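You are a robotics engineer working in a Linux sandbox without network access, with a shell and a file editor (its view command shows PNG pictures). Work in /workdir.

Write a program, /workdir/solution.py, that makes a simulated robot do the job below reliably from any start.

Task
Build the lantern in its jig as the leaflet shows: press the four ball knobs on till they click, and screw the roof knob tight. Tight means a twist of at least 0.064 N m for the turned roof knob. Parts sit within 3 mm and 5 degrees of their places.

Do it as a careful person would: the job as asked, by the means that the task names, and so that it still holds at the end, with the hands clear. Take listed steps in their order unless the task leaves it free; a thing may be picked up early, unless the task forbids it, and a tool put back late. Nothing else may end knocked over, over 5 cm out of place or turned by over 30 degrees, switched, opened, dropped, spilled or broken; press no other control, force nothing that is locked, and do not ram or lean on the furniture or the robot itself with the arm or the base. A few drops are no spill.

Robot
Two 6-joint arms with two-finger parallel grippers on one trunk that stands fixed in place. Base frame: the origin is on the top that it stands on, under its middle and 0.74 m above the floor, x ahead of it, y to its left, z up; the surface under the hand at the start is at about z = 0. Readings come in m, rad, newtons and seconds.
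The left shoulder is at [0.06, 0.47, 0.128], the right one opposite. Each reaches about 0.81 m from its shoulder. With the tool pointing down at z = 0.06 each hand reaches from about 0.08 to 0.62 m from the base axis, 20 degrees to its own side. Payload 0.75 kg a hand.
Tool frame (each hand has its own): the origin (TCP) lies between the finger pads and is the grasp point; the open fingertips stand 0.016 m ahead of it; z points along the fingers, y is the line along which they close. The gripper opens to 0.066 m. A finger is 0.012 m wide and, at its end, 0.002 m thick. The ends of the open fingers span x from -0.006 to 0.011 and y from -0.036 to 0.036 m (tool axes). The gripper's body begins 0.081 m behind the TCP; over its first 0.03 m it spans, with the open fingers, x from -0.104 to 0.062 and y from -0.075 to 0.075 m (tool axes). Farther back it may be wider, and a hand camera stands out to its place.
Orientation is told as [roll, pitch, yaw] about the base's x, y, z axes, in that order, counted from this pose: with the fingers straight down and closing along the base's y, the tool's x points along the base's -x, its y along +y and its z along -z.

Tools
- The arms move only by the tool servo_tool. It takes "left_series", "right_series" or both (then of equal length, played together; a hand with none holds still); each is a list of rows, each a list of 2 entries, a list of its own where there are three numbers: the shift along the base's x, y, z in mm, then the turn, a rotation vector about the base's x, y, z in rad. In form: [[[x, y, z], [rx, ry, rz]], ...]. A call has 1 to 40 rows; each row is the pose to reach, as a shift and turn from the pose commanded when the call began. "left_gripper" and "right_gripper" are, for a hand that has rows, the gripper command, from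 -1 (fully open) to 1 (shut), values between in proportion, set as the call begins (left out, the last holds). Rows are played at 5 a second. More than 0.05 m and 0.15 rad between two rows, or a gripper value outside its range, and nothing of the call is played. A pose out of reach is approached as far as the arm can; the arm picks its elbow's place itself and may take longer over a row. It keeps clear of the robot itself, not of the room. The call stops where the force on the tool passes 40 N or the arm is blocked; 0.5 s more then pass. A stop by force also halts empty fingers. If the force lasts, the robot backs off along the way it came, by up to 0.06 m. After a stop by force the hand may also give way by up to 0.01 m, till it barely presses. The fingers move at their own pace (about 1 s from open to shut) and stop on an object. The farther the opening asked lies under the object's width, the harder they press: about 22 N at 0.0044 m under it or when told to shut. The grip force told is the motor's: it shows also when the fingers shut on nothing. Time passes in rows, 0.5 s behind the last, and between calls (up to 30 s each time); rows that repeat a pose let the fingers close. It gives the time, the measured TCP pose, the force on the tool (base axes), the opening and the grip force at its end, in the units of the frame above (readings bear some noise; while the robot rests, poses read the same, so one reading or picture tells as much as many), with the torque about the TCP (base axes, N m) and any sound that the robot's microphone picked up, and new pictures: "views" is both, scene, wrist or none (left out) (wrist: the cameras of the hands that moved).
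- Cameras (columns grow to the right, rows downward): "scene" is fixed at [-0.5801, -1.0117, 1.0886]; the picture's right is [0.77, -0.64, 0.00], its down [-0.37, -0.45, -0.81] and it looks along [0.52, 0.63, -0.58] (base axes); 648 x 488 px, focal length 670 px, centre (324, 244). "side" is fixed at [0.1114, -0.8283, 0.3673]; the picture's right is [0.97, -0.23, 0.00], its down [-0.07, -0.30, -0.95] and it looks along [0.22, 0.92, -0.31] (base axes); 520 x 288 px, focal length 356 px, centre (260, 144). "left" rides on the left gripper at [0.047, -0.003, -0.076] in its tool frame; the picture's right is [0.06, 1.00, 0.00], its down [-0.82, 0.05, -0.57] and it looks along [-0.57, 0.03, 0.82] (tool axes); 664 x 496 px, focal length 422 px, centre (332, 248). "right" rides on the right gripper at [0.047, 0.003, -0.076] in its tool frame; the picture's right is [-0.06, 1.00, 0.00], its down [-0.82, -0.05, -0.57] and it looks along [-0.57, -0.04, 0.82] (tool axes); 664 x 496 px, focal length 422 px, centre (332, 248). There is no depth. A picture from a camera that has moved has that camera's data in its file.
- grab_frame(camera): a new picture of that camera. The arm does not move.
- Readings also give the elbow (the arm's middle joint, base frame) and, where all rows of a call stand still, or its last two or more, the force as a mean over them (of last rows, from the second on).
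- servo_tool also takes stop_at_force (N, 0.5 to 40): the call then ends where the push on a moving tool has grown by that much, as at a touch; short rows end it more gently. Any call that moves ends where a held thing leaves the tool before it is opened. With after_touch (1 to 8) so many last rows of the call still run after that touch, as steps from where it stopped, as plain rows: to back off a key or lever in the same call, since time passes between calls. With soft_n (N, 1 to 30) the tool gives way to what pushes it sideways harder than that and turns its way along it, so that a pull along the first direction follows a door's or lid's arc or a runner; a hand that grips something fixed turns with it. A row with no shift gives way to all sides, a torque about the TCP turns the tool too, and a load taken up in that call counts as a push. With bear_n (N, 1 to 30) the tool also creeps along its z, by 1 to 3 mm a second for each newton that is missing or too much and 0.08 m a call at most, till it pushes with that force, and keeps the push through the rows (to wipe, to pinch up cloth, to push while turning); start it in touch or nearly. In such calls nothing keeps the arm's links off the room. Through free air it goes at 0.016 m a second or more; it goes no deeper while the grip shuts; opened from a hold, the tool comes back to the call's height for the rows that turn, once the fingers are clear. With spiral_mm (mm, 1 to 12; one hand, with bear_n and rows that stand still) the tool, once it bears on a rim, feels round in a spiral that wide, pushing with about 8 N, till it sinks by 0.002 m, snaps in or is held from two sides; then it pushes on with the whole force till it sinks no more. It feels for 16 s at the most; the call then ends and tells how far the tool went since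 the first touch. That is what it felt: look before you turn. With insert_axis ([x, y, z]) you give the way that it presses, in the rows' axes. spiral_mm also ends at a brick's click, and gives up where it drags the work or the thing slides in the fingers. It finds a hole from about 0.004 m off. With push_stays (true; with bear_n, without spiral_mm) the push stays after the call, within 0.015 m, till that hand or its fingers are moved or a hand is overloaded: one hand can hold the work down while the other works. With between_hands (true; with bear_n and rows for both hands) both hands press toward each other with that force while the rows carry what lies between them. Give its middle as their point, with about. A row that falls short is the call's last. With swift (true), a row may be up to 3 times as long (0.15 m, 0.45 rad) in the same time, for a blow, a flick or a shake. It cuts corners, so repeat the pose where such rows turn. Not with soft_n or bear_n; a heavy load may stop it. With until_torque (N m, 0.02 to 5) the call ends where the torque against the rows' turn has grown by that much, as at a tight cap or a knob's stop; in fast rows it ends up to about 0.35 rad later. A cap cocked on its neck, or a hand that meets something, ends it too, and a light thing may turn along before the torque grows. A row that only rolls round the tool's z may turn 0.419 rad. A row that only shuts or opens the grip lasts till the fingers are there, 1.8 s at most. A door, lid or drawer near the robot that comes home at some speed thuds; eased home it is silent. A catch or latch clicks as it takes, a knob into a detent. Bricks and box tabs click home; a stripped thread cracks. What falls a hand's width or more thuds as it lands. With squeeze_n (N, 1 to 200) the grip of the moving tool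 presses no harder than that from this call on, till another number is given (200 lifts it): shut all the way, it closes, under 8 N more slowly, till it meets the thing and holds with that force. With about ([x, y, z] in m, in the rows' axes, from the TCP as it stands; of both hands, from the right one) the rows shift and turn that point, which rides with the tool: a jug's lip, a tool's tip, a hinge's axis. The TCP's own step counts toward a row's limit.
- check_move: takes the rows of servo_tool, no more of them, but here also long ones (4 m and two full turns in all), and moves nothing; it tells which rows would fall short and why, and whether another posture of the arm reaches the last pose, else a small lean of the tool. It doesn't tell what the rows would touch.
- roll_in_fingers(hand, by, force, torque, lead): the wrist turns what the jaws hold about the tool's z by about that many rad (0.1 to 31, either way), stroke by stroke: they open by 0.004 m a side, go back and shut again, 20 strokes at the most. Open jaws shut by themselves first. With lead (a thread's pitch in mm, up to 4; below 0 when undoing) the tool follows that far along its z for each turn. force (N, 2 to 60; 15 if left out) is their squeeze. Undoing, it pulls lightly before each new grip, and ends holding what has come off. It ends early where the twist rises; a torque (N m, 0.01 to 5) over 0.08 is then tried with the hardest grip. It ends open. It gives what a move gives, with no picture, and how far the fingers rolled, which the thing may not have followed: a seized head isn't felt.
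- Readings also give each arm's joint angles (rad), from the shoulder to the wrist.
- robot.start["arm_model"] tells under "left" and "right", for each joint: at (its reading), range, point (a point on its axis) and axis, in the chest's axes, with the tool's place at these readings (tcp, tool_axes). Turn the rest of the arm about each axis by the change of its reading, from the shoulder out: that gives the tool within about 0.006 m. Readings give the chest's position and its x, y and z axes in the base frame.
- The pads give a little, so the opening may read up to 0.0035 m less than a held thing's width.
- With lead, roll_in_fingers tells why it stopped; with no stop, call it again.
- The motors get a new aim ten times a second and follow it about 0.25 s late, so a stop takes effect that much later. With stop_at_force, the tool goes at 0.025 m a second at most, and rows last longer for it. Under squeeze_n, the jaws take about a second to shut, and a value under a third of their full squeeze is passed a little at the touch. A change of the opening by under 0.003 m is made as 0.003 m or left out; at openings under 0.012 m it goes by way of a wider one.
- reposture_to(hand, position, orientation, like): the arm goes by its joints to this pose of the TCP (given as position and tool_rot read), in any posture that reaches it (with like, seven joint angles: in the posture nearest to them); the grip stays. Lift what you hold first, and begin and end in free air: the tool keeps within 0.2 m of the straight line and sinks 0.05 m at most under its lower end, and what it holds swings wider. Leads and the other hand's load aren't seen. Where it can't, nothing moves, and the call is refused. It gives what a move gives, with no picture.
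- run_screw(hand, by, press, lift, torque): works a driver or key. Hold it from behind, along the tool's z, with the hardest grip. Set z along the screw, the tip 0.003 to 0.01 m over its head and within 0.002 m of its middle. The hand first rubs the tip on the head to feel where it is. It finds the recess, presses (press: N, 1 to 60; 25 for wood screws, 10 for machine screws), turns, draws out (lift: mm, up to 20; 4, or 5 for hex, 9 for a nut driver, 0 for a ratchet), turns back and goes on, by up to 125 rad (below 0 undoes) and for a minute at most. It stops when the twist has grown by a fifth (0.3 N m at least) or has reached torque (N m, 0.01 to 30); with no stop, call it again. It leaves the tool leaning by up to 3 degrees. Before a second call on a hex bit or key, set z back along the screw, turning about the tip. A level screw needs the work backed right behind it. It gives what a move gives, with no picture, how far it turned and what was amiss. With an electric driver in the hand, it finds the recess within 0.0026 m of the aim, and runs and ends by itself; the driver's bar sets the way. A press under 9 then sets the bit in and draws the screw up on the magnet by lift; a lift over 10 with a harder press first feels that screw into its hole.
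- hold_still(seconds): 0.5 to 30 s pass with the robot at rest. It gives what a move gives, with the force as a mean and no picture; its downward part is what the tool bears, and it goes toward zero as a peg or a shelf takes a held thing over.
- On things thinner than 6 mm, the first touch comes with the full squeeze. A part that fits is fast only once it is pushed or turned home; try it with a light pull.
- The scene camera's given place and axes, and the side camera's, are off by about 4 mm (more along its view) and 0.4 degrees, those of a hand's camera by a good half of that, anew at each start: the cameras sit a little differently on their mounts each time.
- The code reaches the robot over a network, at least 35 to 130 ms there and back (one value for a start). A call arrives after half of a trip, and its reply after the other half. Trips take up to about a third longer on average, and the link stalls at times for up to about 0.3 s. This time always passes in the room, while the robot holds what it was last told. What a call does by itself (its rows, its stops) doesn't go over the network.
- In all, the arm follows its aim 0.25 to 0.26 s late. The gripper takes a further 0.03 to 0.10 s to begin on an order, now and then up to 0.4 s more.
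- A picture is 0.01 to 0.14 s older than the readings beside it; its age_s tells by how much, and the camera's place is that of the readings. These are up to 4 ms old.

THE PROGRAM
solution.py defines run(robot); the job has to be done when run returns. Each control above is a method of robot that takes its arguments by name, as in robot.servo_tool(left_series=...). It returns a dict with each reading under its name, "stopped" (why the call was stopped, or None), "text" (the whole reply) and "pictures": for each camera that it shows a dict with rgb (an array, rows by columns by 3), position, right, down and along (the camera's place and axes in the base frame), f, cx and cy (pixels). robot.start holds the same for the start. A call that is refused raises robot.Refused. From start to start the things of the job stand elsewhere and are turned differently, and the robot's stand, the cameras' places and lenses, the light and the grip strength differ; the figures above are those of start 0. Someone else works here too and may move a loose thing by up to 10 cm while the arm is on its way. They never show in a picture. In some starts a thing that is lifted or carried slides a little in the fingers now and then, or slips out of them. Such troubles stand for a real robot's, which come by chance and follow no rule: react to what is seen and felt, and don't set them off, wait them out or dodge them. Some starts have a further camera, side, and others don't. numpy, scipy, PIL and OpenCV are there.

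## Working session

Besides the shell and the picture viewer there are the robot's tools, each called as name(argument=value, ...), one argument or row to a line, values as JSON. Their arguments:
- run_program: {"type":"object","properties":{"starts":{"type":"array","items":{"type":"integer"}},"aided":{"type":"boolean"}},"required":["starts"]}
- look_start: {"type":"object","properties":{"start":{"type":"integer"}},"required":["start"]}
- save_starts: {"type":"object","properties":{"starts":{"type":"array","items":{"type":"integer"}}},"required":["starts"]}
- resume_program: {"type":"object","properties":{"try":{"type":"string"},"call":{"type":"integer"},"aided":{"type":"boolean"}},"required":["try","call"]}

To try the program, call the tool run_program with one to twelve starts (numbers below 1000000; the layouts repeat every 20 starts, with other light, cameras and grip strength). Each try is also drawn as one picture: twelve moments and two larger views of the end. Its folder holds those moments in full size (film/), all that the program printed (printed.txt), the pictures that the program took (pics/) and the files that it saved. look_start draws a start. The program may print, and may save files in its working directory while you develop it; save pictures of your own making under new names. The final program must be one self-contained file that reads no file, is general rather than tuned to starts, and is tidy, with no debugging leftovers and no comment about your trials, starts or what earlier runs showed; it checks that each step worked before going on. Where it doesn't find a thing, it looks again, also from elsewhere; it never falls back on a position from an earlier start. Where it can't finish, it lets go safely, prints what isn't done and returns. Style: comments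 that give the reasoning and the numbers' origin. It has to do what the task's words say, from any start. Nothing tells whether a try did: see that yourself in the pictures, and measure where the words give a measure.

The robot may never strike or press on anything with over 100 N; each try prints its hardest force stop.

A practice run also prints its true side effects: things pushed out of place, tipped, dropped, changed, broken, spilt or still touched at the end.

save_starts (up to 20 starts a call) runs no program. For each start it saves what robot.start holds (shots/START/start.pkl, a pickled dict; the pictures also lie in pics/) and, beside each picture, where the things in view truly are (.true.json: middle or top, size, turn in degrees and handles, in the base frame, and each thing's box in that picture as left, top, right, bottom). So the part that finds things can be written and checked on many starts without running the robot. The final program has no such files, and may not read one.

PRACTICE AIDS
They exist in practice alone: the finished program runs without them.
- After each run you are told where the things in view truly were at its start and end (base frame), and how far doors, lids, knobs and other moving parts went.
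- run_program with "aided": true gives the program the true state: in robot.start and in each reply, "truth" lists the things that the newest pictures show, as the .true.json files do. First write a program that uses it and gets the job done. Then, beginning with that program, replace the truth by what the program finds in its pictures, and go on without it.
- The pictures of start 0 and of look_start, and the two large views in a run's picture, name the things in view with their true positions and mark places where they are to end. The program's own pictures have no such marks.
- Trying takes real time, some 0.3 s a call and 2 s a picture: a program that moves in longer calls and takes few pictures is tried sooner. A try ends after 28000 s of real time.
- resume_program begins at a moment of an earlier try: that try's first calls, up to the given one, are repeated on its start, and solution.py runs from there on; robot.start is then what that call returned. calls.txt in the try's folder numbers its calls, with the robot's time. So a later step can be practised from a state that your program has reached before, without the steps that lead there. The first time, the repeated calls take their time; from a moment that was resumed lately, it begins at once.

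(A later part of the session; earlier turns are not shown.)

```bash
cd /workdir && cat src/c_vision.py src/f_world.py
```

```text
# ---------------------------------------------------------------- what is where

class Belief:
    """Everything that is only roughly known, as one Gaussian: the arms' errors, the cameras'
    mounts and the pose of every thing. Each picture updates all of it together, so whatever two
    cameras both see ties their arms to each other."""

    def __init__(self):
        self.x, self.P = np.zeros(0), np.zeros((0, 0))

    def add(self, sigma):
        slot = slice(len(self.x), len(self.x) + len(sigma))
        self.x, self.P = np.pad(self.x, (0, len(sigma))), np.pad(self.P, (0, len(sigma)))
        self.fade(slot, 0, sigma)
        return slot

    def fade(self, slot, keep, sigma):
        self.x[slot] *= keep
        self.P[slot] *= keep
        self.P[:, slot] *= keep
        self.P[slot, slot] += np.diag(np.square(sigma))


class Body:
    """A thing or a camera. It stands in the room or rides on an arm, and its error is a small
    shift and turn of the frame `pivot`."""

    def __init__(self, belief, name, shape, T, sigma, arm=None):
        self.belief, self.name, self.shape = belief, name, shape
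        self.slot = belief.add(sigma)
        self.put(T, sigma, arm)

    def put(self, T, sigma, arm=None, pivot=None):
        """Poses are in the tool frame if an arm is given."""
        self.arm = arm
        self.pivot = T if pivot is None else pivot
        self.rest = inverse(self.pivot) @ T
        self.belief.fade(self.slot, 0, sigma)

    def loosen(self, sigma):
        self.belief.fade(self.slot, 1, sigma)

    @property
    def local(self):
        error = self.belief.x[self.slot]
        return self.pivot @ pose(error[:3], turn(error[3:])) @ self.rest

    @property
    def T(self):
        return self.arm.T @ self.local if self.arm else self.local

    @property
    def middle(self):
        return apply(self.T, self.shape.centre)

    @property
    def doubt(self):
        sigma = np.sqrt(np.abs(self.belief.P.diagonal()[self.slot]))
        return max(sigma[:3].max(), sigma[3:].max() * self.shape.radius)

    def motion(self):
        """How each unknown moves the body: the shift of the room's origin, and the turn."""
        out = self.arm.motion() if self.arm else np.zeros((6, len(self.belief.x)))
        frame = self.T @ inverse(self.rest)
        axes = frame[:3, :3]
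        out[:, self.slot] = np.block([[axes, np.cross(frame[:3, 3], axes.T).T], [0 * axes, axes]])
        return out


def camera_pose(picture):
    u, _, v = np.linalg.svd(np.c_[picture["right"], picture["down"], picture["along"]])
    return pose(picture["position"], u @ v)


class View:
    """One picture. T is its camera's pose as last estimated."""

    def __init__(self, picture, camera):
        self.camera, self.T, self.rgb, self.f = camera, camera.T, picture["rgb"], picture["f"]
        self.centre = np.array([picture["cx"] - 0.5, picture["cy"]])
        self.smooth = cv2.GaussianBlur(self.rgb.astype(np.float32), (0, 0), 0.7)
        self.grain = np.median(norm(np.diff(self.smooth[::8], axis=1)))

    def project(self, points):
        local = (points - self.T[:3, 3]) @ self.T[:3, :3]
        return self.centre + self.f * local[..., :2] / np.maximum(local[..., 2:], 1e-4)

    def rays(self, pixels):
        flat = (np.asarray(pixels) - self.centre) / self.f
        return flat @ self.T[:3, :2].T + self.T[:3, 2]

    def inside(self, pixels, border=4):
        return ((pixels > border) & (pixels < np.array(self.rgb.shape[1::-1]) - 1 - border)).all(-1)

    def slopes(self, points, pixels):
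        """Pixels gained along the picture's two axes for each metre that a point moves."""
        right, down, along = self.T[:3, :3].T
        flat = (pixels - self.centre) / self.f
        scale = self.f / np.maximum((points - self.T[:3, 3]) @ along, 1e-4)
        return (np.array([right, down]) - flat[:, :, None] * along) * scale[:, None, None]

    def colours(self, pixels):
        grid = pixels.astype(np.float32)
        return cv2.remap(self.smooth, grid, None, cv2.INTER_CUBIC, borderMode=cv2.BORDER_REPLICATE)

    def tones(self):
        """Each pixel against the bench's wood: how much paler (log of blue over red), and how bright.
        Being relative, both are free of the camera's colour cast and exposure."""
        red, green, blue = np.moveaxis(cv2.GaussianBlur(self.smooth, (0, 0), 0.8) + 3, 2, 0)
        pale = np.log(blue / red)
        wood = (pale < -0.33) & (abs(green / red - 0.79) < 0.12) & (green > 40)
        if wood.sum() < 500:
            wood[:] = True
        wood &= green >= np.median(green[wood])
        return pale - np.median(pale[wood]), green / np.median(green[wood])

    def tones_at(self, pixels):
        columns, rows = np.moveaxis(np.clip(pixels.round(), 0, np.array(self.rgb.shape[1::-1]) - 1), -1, 0)
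        return [tone[rows.astype(int), columns.astype(int)] for tone in self.tones]

    def on_level(self, pixels, z):
        rays = self.rays(pixels)
        return self.T[:3, 3] + rays * (z - self.T[2, 3]) / np.minimum(rays[..., 2:], -1e-3)

    def crossings(self, pixels, normals, dark, reach, hue):
        """The strongest edges that cross each pixel's normal within reach: their distances along
        it, and strengths from 0 to 1. An edge that runs another way, or is dark on the wrong
        side, does not count."""
        steps = np.arange(-reach - 1, reach + 1.1, 0.5)
        line = pixels[:, None] + steps[:, None] * normals[:, None]
        along = (normals[:, ::-1] * (1.5, -1.5))[:, None]
        mix = np.eye(3, dtype=np.float32) * hue + (1 / hue - hue) / 3
        before, on, after = (self.colours(line + k * along) @ mix for k in (-1, 0, 1))
        mean = (before + on + after) / 3
        change = mean[:, 2:] - mean[:, :-2]
        size = norm(change) * (change.sum(-1) * dark[:, None] <= 0)
        a, b, c = size[:, :-2], size[:, 1:-1], size[:, 2:]
        clean = np.maximum(b - 0.4 * norm(after - before)[:, 2:-2] - self.grain, 0)
        strength = ((b > a) & (b >= c)) * clean**2 / (clean**2 + (3.5 + self.grain)**2)
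        places = steps[2:-2] + np.clip(0.25 * (a - c) / np.minimum(a - 2 * b + c, -1e-6), -0.5, 0.5)
        best = np.argsort(-strength, axis=1)[:, :min(5, 1 + reach // 3)]
        return np.take_along_axis(places, best, 1), np.take_along_axis(strength, best, 1)


class Outline:
    """The points on one body's edges that one picture should show."""

    def __init__(self, view, body, hidden):
        self.view, self.body = view, body
        view.T, T = view.camera.T, body.T
        edges = body.shape.edges_from(apply(inverse(T), view.T[:3, 3]))
        points = apply(T, edges[:, 0])
        pixels = view.project(points)
        along, one, other = np.einsum("nij,nkj->kni", view.slopes(points, pixels), edges[:, 1:4] @ T[:3, :3].T)
        normals = unit(along[:, ::-1] * (1, -1))
        one, other = dot(one, normals), dot(other, normals)
        # Where both faces lie on one side, the edge is part of the silhouette. An edge between two
        # visible faces shows only if both are a few pixels wide.
        outer = one * other >= 0
        wide = np.where(outer, np.maximum(abs(one), abs(other)) > 1.2, np.minimum(abs(one), abs(other)) > 2.5)
        keep = view.inside(pixels) & wide & (norm(along) * norm(points - view.T[:3, 3]) > 0.2 * view.f)
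        if keep.any():
            keep[keep] = ~hidden(view.T[:3, 3], points[keep], view.camera.arm, body)
        self.points, self.normals = edges[keep, 0], normals[keep]
        self.dark = (edges[:, 4, 0] * outer * np.sign(one + other))[keep]

    def __len__(self):
        return len(self.points)

    def predict(self):
        """Sets where the points should lie, and how far each goes along its normal when the body
        moves against the camera (`lever`), which the unknowns do by `motion`."""
        self.view.T = self.view.camera.T
        points = apply(self.body.T, self.points)
        self.pixels = self.view.project(points)
        slope = np.einsum("nij,ni->nj", self.view.slopes(points, self.pixels), self.normals)
        self.lever = np.c_[slope, np.cross(points, slope)]
        self.motion = self.body.motion() - self.view.camera.motion()

    def scan(self, reach):
        self.places, self.strengths = self.view.crossings(self.pixels, self.normals, self.dark, reach, self.body.shape.hue)

    def choose(self, expected=0.0):
        merit = self.strengths * np.exp(-0.125 * (self.places.T - expected).T**2)
        best = np.arange(len(self)), merit.argmax(1)
        self.found = self.pixels + self.places[best][:, None] * self.normals
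        self.trust = self.strengths[best] * (abs(self.places[best] - expected) < 3.5)

    @property
    def due(self):
        """How many of the points should show: a dark thing has no edge against the dark room."""
        if not self.body.shape.dark:
            return len(self)
        sides = self.view.colours(self.pixels + np.multiply.outer((-2.5, 2.5), self.normals))
        return np.sum((sides.max((0, 2)) > 55) | (self.trust > 0.2))

    @property
    def misses(self):
        return dot(self.found - self.pixels, self.normals)

    @property
    def hits(self):
        return np.sum(np.minimum(2 * self.trust, 1) * np.exp(-0.5 * (self.misses / 0.8)**2))


def agreement(outlines):
    """The share of the expected edge points at which the pictures do show an edge."""
    return sum(o.hits for o in outlines) / max(sum(o.due for o in outlines), 10)


def best_shift(modes, places, strengths, random):
    """How far each edge point has moved, as the mixture of `modes` that puts most of them on
    edges. Parallel edges make many false optima, so it is refined from many random mixtures,
    while the tolerance narrows and the worse ones drop out."""
    some = slice(None, None, 1 + len(modes) // 350)
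    M, places, strengths = (a[some].astype(np.float32) for a in (modes, places, strengths))
    size = np.percentile(norm(M), 80)
    mixes = 1.3 * random.standard_normal((int(np.clip(12 * size**2, 20, 1200)), M.shape[1]))
    mixes[0] = 0
    for tolerance in np.r_[np.geomspace(np.clip(size / 3, 1.5, 7), 0.8, 9), 0.8].astype(np.float32):
        moved = mixes.astype(np.float32) @ M.T
        gaps = places.T[:, None] - moved
        merit = strengths.T[:, None] / (1 + (gaps / tolerance)**2 / 3)**3
        weight = merit.max(0)
        order = np.argsort(dot(mixes, mixes) - 3 * weight.sum(1))[:np.clip(len(mixes) * 2 // 3, 6, 120)]
        merit, gaps, weight = merit[:, order], gaps[:, order], weight[order] / tolerance**2
        aim = moved[order] + (merit**2 * gaps).sum(0) / ((merit**2).sum(0) + 1e-20)
        normal = (M.T * weight[:, None]) @ M + 0.5 * np.eye(M.shape[1])
        mixes = np.linalg.solve(normal, ((weight * aim) @ M)[..., None])[..., 0]
    return modes @ mixes[0]


class Fit:
    """One update of the belief from pictures that were taken together."""
    PIXEL_ERROR = 0.7       # about three times the scatter, because neighbouring points err alike

    def __init__(self, belief, hidden):
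        self.belief, self.hidden = belief, hidden
        self.x, self.P = belief.x.copy(), belief.P.copy()
        self.outlines = []
        self.random = np.random.default_rng(0)

    def seek(self, body, doubts, least=0.5):
        """Finds a body that may have moved by any of these spreads, taking the smallest that
        explains the pictures as well as any. It must not be part of the fit yet."""
        belief, tries = self.belief, []
        start = belief.x, belief.P, self.P, self.outlines
        for doubt in doubts:
            extra = np.zeros_like(self.P)
            extra[body.slot, body.slot] = np.diag(doubt**2)
            belief.x, belief.P, self.P, self.outlines = start[0], start[1] + extra, start[2] + extra, start[3][:]
            outlines = self.add([(view, body) for view in self.views], least)
            tries.append((agreement(outlines), outlines, (belief.x, belief.P, self.P, self.outlines)))
            if tries[-1][0] > 0.88:
                break
        best = max(score for score, _, _ in tries)
        score, self.sought, state = next(t for t in tries if t[0] >= min(best, max(best - 0.06, least)))
        self.scores = np.array([t[0] for t in tries]) * 100  #dev
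        belief.x, belief.P, self.P, self.outlines = state if score >= least else start
        for outline in self.outlines:
            outline.predict()
        return score >= least

    def trace(self, pairs):
        outlines = [o for o in (Outline(view, body, self.hidden) for view, body in pairs) if len(o) > 3]
        for outline in outlines:
            outline.predict()
        return outlines

    def solve(self, outlines, tolerance, fresh=()):
        """One Gauss-Newton step of the Kalman update; points that miss by much count little."""
        belief = self.belief
        information, pull = np.zeros_like(self.P), np.zeros_like(self.x)
        for o in outlines:
            weight = o.trust / self.PIXEL_ERROR**2 / (1 if o in fresh else 1 + (o.misses / tolerance)**2)**2
            information += o.motion.T @ (o.lever.T * weight @ o.lever) @ o.motion
            pull += o.motion.T @ (o.lever.T @ (weight * o.misses))
        P = np.linalg.solve(np.eye(len(pull)) + self.P @ information, self.P)
        belief.x, belief.P = self.x + P @ (pull + information @ (belief.x - self.x)), (P + P.T) / 2
        for outline in outlines:
            outline.predict()

    def add(self, pairs, least):
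        """Finds these bodies in these views, as far away as the belief allows. Keeps the result
        if its agreement is at least `least`. Returns the outlines either way."""
        before = self.belief.x, self.belief.P
        new = self.trace(pairs)
        if sum(map(len, new)) < 10:
            return []
        # The ways in which the unknowns can move the points, each as large as it is likely.
        motion = np.vstack([o.motion for o in new])
        variances, axes = np.linalg.eigh(motion @ self.belief.P @ motion.T)
        roots = np.split(axes * np.sqrt(np.maximum(variances, 0)), len(new))
        modes = np.vstack([o.lever @ root for o, root in zip(new, roots)])
        modes = modes @ np.linalg.eigh(modes.T @ modes)[1][:, -8:]
        reach = int(np.clip(3 + 3 * np.percentile(norm(modes), 80), 4, 70))
        for outline in new:
            outline.scan(reach)
        shift = best_shift(modes, np.vstack([o.places for o in new]),
                           np.vstack([o.strengths for o in new]), self.random)
        for outline, expected in zip(new, np.split(shift, np.cumsum([len(o) for o in new]))):
            outline.choose(expected)
        self.solve(self.outlines + new, 1.0, fresh=new)
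        if abs(shift).max() > 3:
            new = self.trace(pairs)
        for tolerance in (3.0, 1.5, 1.0) if reach > 8 else (1.2,):
            for outline in new:
                outline.scan(3)
                outline.choose()
            self.solve(self.outlines + new, tolerance)
        if agreement(new) >= least:
            self.outlines += [o for o in new if agreement([o]) > 0.6 * least]
            self.solve(self.outlines, 0.8)
        else:
            self.belief.x, self.belief.P = before
            for outline in self.outlines:
                outline.predict()
        for view, _ in pairs:
            view.T = view.camera.T
        return new


# ---------------------------------------------------------------- the bench

class Part(Body):
    def __init__(self, belief, name, shape, mass, T=None, sigma=spread(0, 0)):
        super().__init__(belief, name, shape, pose() if T is None else T, sigma)
        self.mass = mass
        self.found = T is not None
        self.firm = self.found          # in a rack or built in, so nobody pushes it about
        self.built = False

    @property
    def loose(self):
        return self.found and not (self.firm or self.built or self.arm) and self.name in PATCHES


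def block_body(belief, name, position, *blocks):
    shape = Shape()
    for block in blocks:
        shape.block(*block, edges=False)
    return Body(belief, name, shape, pose(position), spread(0, 0))


class World:
    def __init__(self, start):
        belief = self.belief = Belief()
        self.arms = [Arm(name, start, belief) for name in ("left", "right")]
        self.cameras = {arm.name: arm.camera for arm in self.arms}
        for name, picture in start["pictures"].items():
            if name not in self.cameras:
                self.cameras[name] = Body(belief, name, None, camera_pose(picture), spread((4, 4, 7), 0.4))

        # The jig, both racks and the frame's rest are screwed to the bench as one station. It is
        # first laid out about the origin; find_station() moves it, and pictures refine each piece.
        level, racked = spread((0.7, 0.7, 0.1), (0, 0, 0.2)), spread((0.7, 0.7, 0.2), 0.3)
        self.jig = Body(belief, "jig", jig_shape(), pose(), spread(0, 0))
        self.base = Part(belief, "base", base_shape(), 0.3, pose(), level)
        self.base.built = True
        self.racks = [Body(belief, "post rack", rack_shape(118, 20, 19.5), offset(20, 155), level),
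                      Body(belief, "panel rack", rack_shape(112, 58, 21.5), offset(20, 275), level)]
        post, panel, ball = post_shape(), panel_shape(), ball_shape()
        # Masses in kg, from the volume and the usual density of wood, wax and tin.
        self.posts = [Part(belief, "post", post, 0.03, offset(20 + x, 155, 20), racked) for x in RACK_PLACES]
        self.panels = [Part(belief, "panel", panel, 0.02, offset(20 + x, 275, 5) @ spin(2, 90 * DEG), racked)
                       for x in RACK_PLACES]
        self.frame = Part(belief, "frame", frame_shape(), 0.1, offset(-20, -200, 12), racked)
        self.candle = Part(belief, "candle", candle_shape(), 0.08)
        self.balls = [Part(belief, "ball knob", ball, 0.004) for _ in range(4)]
        self.roof = Part(belief, "roof", roof_shape(), 0.06)
        self.knob = Part(belief, "roof knob", knob_shape(), 0.012)
        self.parts = [self.base, self.candle, *self.posts, *self.panels, self.frame, *self.balls, self.roof, self.knob]
        self.leaflet = Body(belief, "leaflet", leaflet_shape(), offset(255), spread((25, 45, 0), (0, 0, 3)))
        # The trunk is a pole that leans back by 0.3 m for each metre of height.
        self.others = [block_body(belief, "trunk", (0, 0, 0), (46, 32, 0, 35), (32, 46, 0, 35), (30, 30, 35, 100),
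                                  *[(30, 22, z, z + 80, (-0.3 * (z - 30), 0)) for z in range(100, 560, 80)])]
        self.others += [block_body(belief, "arm's foot", arm.chain.shoulder * (1, 1, 0), (102, 50, 0, 20),
                                   (50, 102, 0, 20), (78, 78, 0, 20), (62, 62, 20, 80), (48, 48, 80, 150))
                        for arm in self.arms]

    @property
    def bodies(self):
        return [self.jig, *self.racks, self.leaflet, *self.others] + [p for p in self.parts if p.found]

    @property
    def landmarks(self):
        return [self.jig, *self.racks] + [p for p in self.parts if p.firm]

    def loosen_together(self, bodies, shift, angle):
        """They may have slid (mm) and turned (degrees) on the bench as one."""
        common = np.c_[np.eye(6, 2) * shift * MM, np.r_[np.cross(self.jig.T[:3, 3], EZ), EZ] * angle * DEG]
        shares = np.zeros((len(self.belief.x), 3))
        for body in bodies:
            shares[body.slot] = np.linalg.solve(body.motion()[:, body.slot], common)
        self.belief.P += shares @ shares.T

    def shake(self):
        """After a touch, the base may have moved within its play in the jig, and each part in its joint."""
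        built = [part for part in self.parts if part.built]
        self.loosen_together(built, 0.4, 0.3)
        for part in built[1:]:
            part.loosen(spread((0.25, 0.25, 0.1), (0.25, 0.25, 0.5)))

    def other(self, arm):
        return self.arms[arm is self.arms[0]]

    def occluders(self, without=None):
        """A function that tells which points are hidden from an eye, as things stand now."""
        spheres = {arm: arm.spheres(arm.q) for arm in self.arms if arm is not without}
        solids = self.bodies + [finger for arm in spheres for finger in arm.fingers]
        bounds = np.array([np.r_[body.middle, body.shape.radius + 0.02] for body in solids])

        def crossed(eye, points, balls):
            rays, centres = points - eye, balls[:, :3] - eye
            along, length = rays @ centres.T, dot(rays, rays)[:, None]
            reach = np.clip(along / length, 0, 1)
            return dot(centres, centres) - 2 * reach * along + reach**2 * length < balls[:, 3]**2

        def hidden(eye, points, own_arm=None, subject=None, through=()):
            out = np.zeros(len(points), bool)
            for arm, balls in spheres.items():
                out |= crossed(eye, points, balls[len(HAND_SPHERES) * (arm is own_arm):]).any(1)
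            for body, near in zip(solids, crossed(eye, points, bounds).T):
                near = near & ~out
                if near.any() and body not in through and not (body is subject and body.name == "finger"):
                    back = inverse(body.T)
                    out[near] = body.shape.hides(apply(back, eye), apply(back, points[near]))
            return out
        return hidden

    def orient(self, pictures):
        """Starts a fit in which each camera is placed by the landmarks that it sees."""
        for arm in self.arms:
            arm.forget_slack()
        fit = Fit(self.belief, self.occluders())
        fit.views = [View(picture, self.cameras[name]) for name, picture in pictures.items()]
        landmarks = self.landmarks
        for view in fit.views:
            view.marks = fit.add([(view, body) for body in landmarks], 0.5)
        return fit
```

```bash
cd /workdir && cat src/g_find.py src/h_plan.py src/i_rig.py
```

```text
# ---------------------------------------------------------------- finding things

def grid(xs, ys, z):
    return np.stack(np.broadcast_arrays(xs[:, None], ys[None, :], z), -1)


def station_guess(world, views):
    """Where the dark brown tops of jig, racks and frame best match the pictures, seen from above."""
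    step = 4 * MM
    cells = grid(np.arange(-0.3, 1.0, step), np.arange(-0.8, 0.8, step), 22 * MM)
    evidence = np.zeros(cells.shape[:2], np.float32)
    for view in views:
        pixels = view.project(cells)
        pale, bright = view.tones_at(pixels)
        steepness = unit(view.T[:3, 3] - cells)[..., 2]
        evidence += view.inside(pixels) * steepness * (pale < 0.2) * np.clip((0.6 - bright) / 0.2, -1, 1)
    span = np.arange(-100, 101) * step
    best = -np.inf, None
    for yaw in np.arange(-44, 45, 2) * DEG:
        spots = grid(span, span, 0)
        tops = np.zeros(spots.shape[:2], np.float32)
        for body in world.jig, world.frame, *world.racks:
            local = apply(inverse(body.T) @ world.jig.T @ spin(2, -yaw), spots)
            for centre, half in body.shape.boxes:
                tops[(abs(local - centre) < half)[..., :2].all(-1)] = 1
        score = cv2.matchTemplate(evidence, tops - cv2.GaussianBlur(tops, (0, 0), 8), cv2.TM_CCORR)
        if score.max() > best[0]:
            i, j = np.unravel_index(score.argmax(), score.shape)
            best = score.max(), pose(cells[i + 100, j + 100] * (1, 1, 0)) @ spin(2, yaw)
    return best[1]


def place_station(world, T):
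    """Moves the station there, with an error that all its pieces share."""
    move = T @ inverse(world.jig.T)
    for body in world.landmarks + [world.leaflet]:
        body.pivot = move @ body.pivot
    world.loosen_together(world.landmarks + [world.leaflet], 14, 1.5)


# The loose parts are all paler than the bench. For each: the height of the pale patch's middle (m),
# its area (square m), and the turns worth trying.
PATCHES = {"ball knob": (0.012, 3.2e-4, [0]), "roof knob": (0.027, 5.5e-4, [0]),
           "candle": (0.062, 18e-4, [0]), "roof": (0.030, 50e-4, [0, 30, 60])}
STANDING = spread((2.5, 2.5, 0), (0, 0, 2))


def likeness(outline):
    """From 0 to 1: the edges are where the model has them, and it is pale, not dark or red, within."""
    middle = outline.view.project(outline.body.middle)
    spokes = outline.pixels - middle
    pale, bright = outline.view.tones_at(middle + np.multiply.outer((0.2, 0.5, 0.8), spokes))
    foreign = np.mean((bright < 0.2) | (pale < -0.3))
    score = agreement([outline]) * min(1, np.mean(pale > 0.1) / 0.5) * max(0, 1 - 4 * foreign)
    if outline.body.name == "ball knob":
        # Any round white bulge has a ball's outline; only a ball has bare bench all round it.
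        around, _ = outline.view.tones_at(middle + np.multiply.outer((1.25, 1.5), spokes))
        score *= np.mean((abs(around) < 0.2).all(0)) * min(1, np.percentile(bright, 90) / 0.85)
    return score


def try_part(view, hidden, part, T, sigma):
    """Fits a copy of the part near T, leaving the belief alone. Gives its pose, its likeness, and
    how much of it the picture shows."""
    scratch = Belief()
    fixed = copy.copy(view)
    fixed.camera = Body(scratch, "camera", None, view.T, spread(0, 0))
    body = Body(scratch, part.name, part.shape, T, sigma)

    def by_itself(eye, points, *_):
        return part.shape.hides(apply(inverse(body.T), eye), apply(inverse(body.T), points))

    def by_anything(eye, points, *_):
        return by_itself(eye, points) | hidden(eye, points, view.camera.arm, part, through=[part])

    outlines = Fit(scratch, by_anything).add([(fixed, body)], 0.3)
    if not outlines:
        return T, 0.0, 0.0
    points = apply(body.T, part.shape.edges_from(apply(inverse(body.T), view.T[:3, 3]))[:, 0])
    return body.T, likeness(outlines[0]), len(outlines[0]) / np.sum(~by_itself(view.T[:3, 3], points))


def pale_patches(view, known):
    """Middle and area (pixels) of each pale patch that is not on one of the known bodies."""
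    pale, bright = view.tones
    mask = ((pale > 0.2) & (bright > 0.33)).astype(np.uint8)
    for body in known:
        corners = apply(body.T, body.shape.corners)
        corners = corners[(corners - view.T[:3, 3]) @ view.T[:3, 2] > 0.01]
        if len(corners) > 2:
            cv2.fillConvexPoly(mask, cv2.convexHull(view.project(corners).round().astype(np.int32)), 0)
    mask = cv2.morphologyEx(mask, cv2.MORPH_OPEN, np.ones((4, 4)))
    mask = cv2.morphologyEx(mask, cv2.MORPH_CLOSE, np.ones((3, 3)))
    _, _, stats, middles = cv2.connectedComponentsWithStats(mask)
    return zip(middles[1:] - 1, stats[1:, cv2.CC_STAT_AREA])


def sightings(world, view, hidden, kinds):
    """Likeness and pose of whatever looks like one of these parts standing on the bench."""
    known = [part for part in world.parts if part.found and not part.shape.dark] + [world.leaflet]
    for middle, area in pale_patches(view, known):
        for part in kinds:
            height, usual, yaws = PATCHES[part.name]
            spot = view.on_level(middle, height)
            depth = (spot - view.T[:3, 3]) @ view.T[:3, 2]
            size = area * (depth / view.f)**2 * depth / norm(spot - view.T[:3, 3])
            if depth < 0.7 and 0.35 < size / usual < 2.4 and not hidden(view.T[:3, 3], spot[None], view.camera.arm)[0]:
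                sigma = spread(np.array([1, 1, 0]) * 0.2 * np.sqrt(usual) / MM, (0, 0, 4 * (len(yaws) - 1)))
                for yaw in yaws:
                    T, score, shown = try_part(view, hidden, part, pose(spot * (1, 1, 0)) @ spin(2, yaw * DEG), sigma)
                    if shown > 0.65:
                        yield score, part.name, T


def take_stock(world, view, hidden):
    """Drops the loose parts that are no longer where they were, and adopts missing ones that show."""
    for part in world.parts:
        if part.loose and view.inside(view.project(part.middle)) and norm(part.middle - view.T[:3, 3]) < 0.5:
            _, score, shown = try_part(view, hidden, part, part.T, STANDING)
            if shown > 0.8 and score < 0.3:
                note('gone', part.name, part.T[:2, 3] / MM, score)  #dev
                part.found = False
    kinds = {part.name: part for part in world.parts if not part.found and part.name in PATCHES}
    for score, name, T in sorted(sightings(world, view, hidden, kinds.values()), key=lambda s: -s[0]):
        part = next((p for p in world.parts if p.name == name and not p.found), None)
        if score > 0.45: note('sight', name, T[:2, 3] / MM, '%.2f' % score)  #dev
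        if part and score > 0.58 and Space(world).gap(moved(T, part.shape.filling)) > -5 * MM:
            part.put(T, STANDING)
            part.found = True


# ---------------------------------------------------------------- planning

FAR = 40 * MM           # gaps wider than this are all alike
MARGIN = 16 * MM        # kept in fast moves, in which the hand strays by up to about 10 mm


def rows_needed(arm, a, b):
    """Rows from posture a to b: a row may take 50 mm and 0.15 rad, and these keep a reserve."""
    tools = arm.tool(np.linspace(a, b, 9))
    steps = np.array([difference(*pair) for pair in zip(tools[1:], tools)])
    return 8 * max(norm(steps[:, :3]).max() / (44 * MM), norm(steps[:, 3:]).max() / 0.135, abs(b - a).max() / 1.6)


class Space:
    """What one arm has to keep clear of, as things stand now."""

    def __init__(self, world, arm=None, ignore=()):
        self.things = [(body.middle, inverse(body.T), body.shape) for body in world.bodies
                       if not body.arm and body not in ignore]
        if arm:
            other = world.other(arm)
            self.arm, self.carried = arm, arm.carried()
            self.other = np.r_[other.spheres(other.q), moved(other.T, other.carried()[1::3])]

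    def gap(self, spheres):
        """The narrowest gap of each set of spheres."""
        points, radii = spheres[..., :3].reshape(-1, 3), spheres[..., 3].ravel()
        distance = np.minimum(points[:, 2], radii + FAR)
        for middle, back, shape in self.things:
            near = np.flatnonzero(norm(points - middle) < shape.radius + distance)
            if len(near):
                beyond = abs(apply(back, points[near])[:, None] - shape.boxes[:, 0]) - shape.boxes[:, 1]
                signed = norm(np.maximum(beyond, 0)) + np.minimum(beyond.max(-1), 0)
                distance[near] = np.minimum(distance[near], signed.min(1))
        return (distance - radii).reshape(spheres.shape[:-1]).min(-1)

    def other_gap(self, spheres):
        """The same for the other arm, which gets a wider berth."""
        points, centres = spheres[..., :3], self.other[:, :3]
        squares = dot(points, points)[..., None] - 2 * points @ centres.T + dot(centres, centres)
        return ((np.sqrt(abs(squares)) - self.other[:, 3]).min(-1) - spheres[..., 3]).min(-1) - 15 * MM

    def spheres(self, q):
        return np.concatenate([self.arm.spheres(q), moved(self.arm.tool(q), self.carried)], -2)

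    def clearance(self, q):
        spheres = self.spheres(q)
        return np.minimum(self.gap(spheres), self.other_gap(spheres))

    def route(self, goal, random, tries=300):
        """Postures that lead to the goal by straight lines in joint space, or None."""
        arm = self.arm
        ends = np.array([arm.q, goal])
        end_gaps = self.clearance(ends) - 1.5 * MM

        def free(a, b):
            # An end that is close to something may be left or neared at a slant.
            path = np.linspace(a, b, 3 + int(norm(b - a) / 0.035))
            need = np.minimum((end_gaps + 0.06 * norm(path[:, None] - ends)).min(1), MARGIN)
            return (arm.chain.outreach(path).min() > 0.08
                    and all((self.clearance(path[k::3]) > need[k::3]).all() for k in range(3)))

        def raised(q, height):
            straight = arm.joints(shifted(arm.tool(q), height * EZ))
            if arm.chain.allows(straight) and norm(straight - q) < 1:
                return straight
            return np.clip(q + height / 0.5 * np.array([0, -1, 0, 0, 0, 0]), arm.chain.low, arm.chain.high)

        def shortened(path):
            out, i = [], 0
            while i < len(path) - 1:
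                i = next(j for j in range(len(path) - 1, i, -1) if j == i + 1 or free(path[i], path[j]))
                out.append(path[i])
            return out

        if free(*ends):
            return [goal]
        # Grow a tree of paths from each end, first straight up and then at random, till they meet.
        trees = [[ends[0]]], [[ends[1]]]
        for attempt in range(tries):
            side = attempt % 2
            if attempt < 8:
                path, q = trees[side][0], raised(ends[side], (0.04, 0.09, 0.15, 0.22)[attempt // 2])
            else:
                q = raised(ends[0] + random.random() * (ends[1] - ends[0]), 0.15) + 0.35 * random.standard_normal(6)
                q = np.clip(q, arm.chain.low, arm.chain.high)
                path = min(trees[side], key=lambda p: norm(p[-1] - q))
                q = path[-1] + (q - path[-1]) * min(1, 0.6 / norm(q - path[-1]))
            if free(path[-1], q):
                trees[side].append(path + [q])
                others = trees[1 - side]
                meet = others[-1] if attempt < 8 else min(others, key=lambda p: norm(p[-1] - q))
                if free(q, meet[-1]):
                    return shortened((path + [q] + meet[::-1])[::1 - 2 * side])
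        return None


def vantages(world, arm, points, weights, distances, elevations, random, liking=None, floor=0.0):
    """Postures from which the arm's camera sees most of the weighted points, best first."""
    count = 4000
    aims = points[random.choice(len(points), (count, 3), p=weights / weights.sum())].mean(1)
    elevation, azimuth = random.uniform(*elevations, count) * DEG, random.uniform(-np.pi, np.pi, count)
    cameras = spin(2, azimuth) @ spin(1, np.pi / 2 + elevation) @ spin(2, random.uniform(-np.pi, np.pi, count))
    cameras[:, :3, 3] = aims - cameras[:, :3, 2] * random.uniform(*distances, (count, 1))
    cameras = cameras @ spin(0, random.uniform(-0.3, 0.15, count))
    cameras[0] = arm.camera.T
    tools = cameras @ inverse(arm.camera.local)
    postures = arm.joints(tools)
    able = arm.chain.allows(postures) & (tools[:, 2, 3] > floor + 0.035)
    cameras, postures = cameras[able], postures[able]

    # In the picture, and not behind the open fingers, which fill its lower corners.
    local = (points - cameras[:, None, :3, 3]) @ cameras[:, :3, :3]
    across, down = np.moveaxis(local[..., :2] / np.maximum(local[..., 2:], 1e-3), -1, 0)
    framed = (abs(across) < 0.72) & (abs(down) < 0.53) & ((down < -0.3) | (abs(across) < 0.28 + 0.36 * down))
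    worth = framed * weights / weights.sum() * np.minimum(distances[0] / norm(local), 1)
    ease = 1 / (1 + 0.25 * abs(postures - arm.q).max(1)**0.5)
    if liking:
        ease *= liking(cameras[:, :3, 3])
    space, hidden, rated = Space(world, arm), world.occluders(without=arm), []
    space.carried = both_fingers(OPEN)
    order = np.argsort(-ease * worth.sum(1))
    for batch in np.array_split(order, 1 + len(order) // 40):
        if not len(batch) or len(rated) > 5 and ease[batch[0]] * worth[batch[0]].sum() < 1.1 * max(rated)[0]:
            break
        for i in batch[space.clearance(postures[batch]) > MARGIN + 6 * MM]:
            shown = framed[i]
            if shown.any():
                rated.append((ease[i] * worth[i, shown] @ ~hidden(cameras[i, :3, 3], points[shown]), i))
    return [(merit, postures[i]) for merit, i in sorted(rated, reverse=True)[:6] if merit > 0]


PAD = np.array([2.5, 0, 12]) * MM       # middle of the patch by which a fingertip grips

# For each part: its width between the fingers (mm), how many turns about its axis leave it the
# same, and the places (mm) where the fingers may close on it along its y.
GRIPS = {
    "candle": (48, 18, [(0, 0, 42)]),
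    "post": (22, 4, [(0, 0, 94)]),
    "panel": (4, 2, [(x, 0, z) for z in (104, 108, 112) for x in (0, -12, 12, -24, 24)]),
    "frame": (35, 4, [(0, y, 6.8) for y in (-57.5, 57.5)]),
    "ball knob": (22, 18, [(0, 0, 8.5)]),
    "roof": (32, 4, [(0, 0, 50)]),
    "roof knob": (28, 18, [(0, 0, 7.5)]),
}

Plan = collections.namedtuple("Plan", "cost arm grip pick place")


def strain(arm, q):
    """Small for postures far from the stops and from a straight elbow or wrist."""
    room = np.minimum(q - arm.chain.low, arm.chain.high - q)
    return np.where(arm.chain.allows(q), np.exp(-abs(room) / (12 * DEG)) @ [0.3, 0.3, 1, 0.3, 1, 0.3]
                    + 0.1 * q[..., 3]**2, np.inf)


def plan_grip(world, part, seat, lift, depth, arms, clutter):
    """The best way to take the part and set it on its seat with one grip, or None. The far side of
    the jig is only within reach if the hand leans, which it may do about the line of closing.
    `grip` is the tool's pose on the part, once that is turned by `pick` and the seat by `place`."""
    width, count, spots = GRIPS[part.name]
    turns = spin(2, np.arange(count) * 2 * np.pi / count)
    choices = list(itertools.product(spots, np.arange(-60, 61, 5) * DEG))
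    grips = np.array([offset(*spot) @ spin(1, lean) @ pose(rotation=DOWN) @ pose(-PAD) for spot, lean in choices])
    dislike = np.array([1.5 * lean**2 + norm(np.subtract(spot, spots[0]) / (40, 1e3, 10)) for spot, lean in choices])
    plans = []
    for arm in arms:
        space = Space(world, ignore=[part])
        ends = []
        for T, rise, spare in (part.T, lift, 20), (seat, depth, 8):
            tools = T @ turns @ grips[:, None]
            q = arm.joints(np.array([tools, offset(z=rise) @ tools, tools @ offset(z=-50)]))
            ends.append((strain(arm, q).max(0), q, both_fingers(min(OPEN, (width + spare) * MM))))
        both = np.isfinite(ends[0][0].min(1) + ends[1][0].min(1))
        for cost, q, fingers in ends:
            able = np.isfinite(cost) & both[:, None]
            if able.any():
                tips = moved(arm.tool(q[0, able]), fingers)
                close = space.gap(tips + (0, 0, 2 * MM, 0)) / MM
                wide = space.gap(arm.spheres(q[0, able])) / MM
                cost[able] += np.where((close > 1.5) & (wide > 5), 0, np.inf) + np.exp(-abs(close) / 3) + 2 * np.exp(-abs(wide) / 8)
                if len(clutter):
                    gaps = (norm(tips[:, 1::3, None, :3] - clutter) - tips[:, 1::3, 3:]).min((1, 2))
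                    cost[able] += 3 * np.exp(-gaps / (10 * MM))
        total = dislike + ends[0][0].min(1) + ends[1][0].min(1)
        best = total.argmin()
        if np.isfinite(total[best]):
            plans.append(Plan(total[best], arm, grips[best], *(turns[cost[best].argmin()] for cost, _, _ in ends)))
    return min(plans, key=lambda plan: plan.cost, default=None)


# ---------------------------------------------------------------- moving and looking

class Trouble(Exception):
    """A step did not work; the text says what was seen or felt."""


def eased(count):
    """Shares of the way for each row, with a gentle start and end."""
    speeds = np.minimum(np.minimum(np.arange(1, count + 1), np.arange(count, 0, -1)), 3)
    return np.cumsum(speeds) / speeds.sum()


def opening(arm, width):
    return {arm.name + "_gripper": float(np.clip(1 - 2 * width / OPEN, -1, 1))}


class Rig:
    def __init__(self, robot):
        self.robot = robot
        self.world = World(robot.start)
        self.random = np.random.default_rng(1)

    def play(self, paths, **options):
        """Sends each arm's commanded poses as one call."""
        for arm, poses in paths.items():
            steps = [difference(T, arm.command) for T in poses]
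            options[arm.name + "_series"] = [[(s[:3] / MM).tolist(), s[3:].tolist()] for s in steps]
        reply = self.robot.servo_tool(**options)
        for arm in self.world.arms:
            arm.read(reply)
        for arm, poses in paths.items():
            arm.command = poses[-1]
            if reply["stopped"]:
                arm.lose_command()
        return reply

    def follow(self, arm, postures, torques=0.0, **options):
        """Through these true postures. Each joint is led by its friction while it moves, and that
        lead is taken off in the last row, so that the arm does not creep on."""
        headings = np.clip(np.diff(np.r_[[arm.q], postures], axis=0) / 1.5e-3, -1, 1)
        headings[-1] = np.clip((postures[-1] - np.r_[[arm.q], postures][-4:][0]) / 1.5e-3, -1, 1)
        rests = np.array([arm.rest_for(q) for q in postures]) + torques / STIFFNESS
        led = rests + LEAD * headings
        poses = [arm.command]
        for T in arm.chain.tool(np.r_[led, led[-1:], rests[-1:]]):
            way = difference(T, poses[-1])
            count = 1 + int(max(norm(way[:3]) / 0.049, norm(way[3:]) / 0.145))
            poses += [nudged(poses[-1], way * (k + 1) / count) for k in range(count)]
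        poses = np.array(poses[1:])
        for part in np.array_split(poses, 1 + (len(poses) - 1) // 40):
            reply = self.play({arm: part}, **options)
            if reply["stopped"]:
                raise Trouble(f"the {arm.name} arm stopped: {reply['stopped']}")
        return reply

    def travel(self, arm, goal, then=(), **options):
        """Round all that is known. The other arm draws back if it is in the way, also of the
        postures that are to follow."""
        postures = np.array([goal, *then])
        space = Space(self.world, arm)
        crowded = space.other_gap(space.spheres(postures)).min() < MARGIN
        route = None if crowded else space.route(goal, self.random, tries=12)
        if route is None:
            self.draw_back(self.world.other(arm))
            route = Space(self.world, arm).route(goal, self.random)
        self.drive(arm, route, **options)

    def draw_back(self, arm):
        """To a folded posture over the arm's own foot, pointing ahead."""
        goal = np.r_[np.array([0, -120, 105, 0, 90]) * DEG, np.clip(arm.q[5], -2, 2)]
        if norm(goal - arm.q) > 0.1:
            self.drive(arm, Space(self.world, arm).route(goal, self.random))

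    def drive(self, arm, route, **options):
        if route is None:
            raise Trouble(f"no free way for the {arm.name} arm")
        for q in route:
            count = int(np.ceil(rows_needed(arm, arm.q, q))) + 2
            self.follow(arm, arm.q + np.outer(eased(count), q - arm.q), **options)
            arm.learn_lag(q - arm.q)

    def glide(self, arm, T, step=12 * MM, **options):
        """In a straight line to a true pose."""
        start = arm.T
        way = difference(T, start)
        count = 2 + int(max(norm(way[:3]) / step, norm(way[3:]) / 0.1))
        return self.follow(arm, arm.joints(np.array([nudged(start, way * share) for share in eased(count)])), **options)

    def settle(self, arm, T, point, tolerance, tries=10):
        """Brings a point of the tool frame, and the tool's turn, to within the tolerances of T.
        Every joint that is moved lands about 1 mrad off, so as few as possible are."""
        subsets = np.array(list(itertools.product((0, 1), repeat=6)))[1:]
        for attempt in range(tries + 1):
            here = arm.T @ pose(point)
            error = difference(T @ pose(point), here) / tolerance
            if abs(error).max() < 1 or attempt == tries:
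                note('  settle', attempt, error * tolerance / spread(1, 1))  #dev
                return abs(error).max() < 1
            J = arm.chain.jacobian(arm.q, here[:3, 3]) / tolerance[:, None] * subsets[:, None]
            steps = np.linalg.solve(J.swapaxes(1, 2) @ J + np.eye(6) / 0.1**2, (error @ J)[..., None])
            left = error - (J @ steps)[..., 0]
            step = steps[np.argmin((left**4).sum(1) + 0.04 * subsets.sum(1)), :, 0]
            goal = arm.q + step
            self.follow(arm, np.linspace(arm.q, goal, 2 + int(abs(step).max() / 0.01))[1:])
            if VERBOSE: note('   step', error * tolerance / spread(1, 1), step * 1e3, (goal - arm.q) * 1e3)  #dev
            arm.trim = np.clip(arm.trim + 0.6 * (goal - arm.q), -1.2 * BAND, 1.2 * BAND)

    def look(self, *arms):
        reply = self.play({arm: [arm.command] for arm in arms}, views="wrist")
        return self.world.orient({arm.name: reply["pictures"][arm.name] for arm in arms})

    def grip(self, arm, width, **options):
        """The fingers take up to a second, and may start half a second late."""
        rows = 4 + int(5 * abs(width - arm.width) / OPEN)
        return self.play({arm: [arm.command] * rows}, **opening(arm, width), **options)

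    def view_from(self, arm, points, weights, distances, elevations, **wishes):
        """Takes the arm to where its camera sees these points well."""
        for _, q in vantages(self.world, arm, points, weights, distances, elevations, self.random, **wishes):
            if norm(q - arm.q) < 0.01 and arm.width > OPEN - 4 * MM:
                return True
            route = Space(self.world, arm).route(q, self.random, tries=40)
            if route:
                self.drive(arm, route[:-1])
                self.drive(arm, route[-1:], **opening(arm, OPEN))
                return True
        return False
VERBOSE = False  #dev
```

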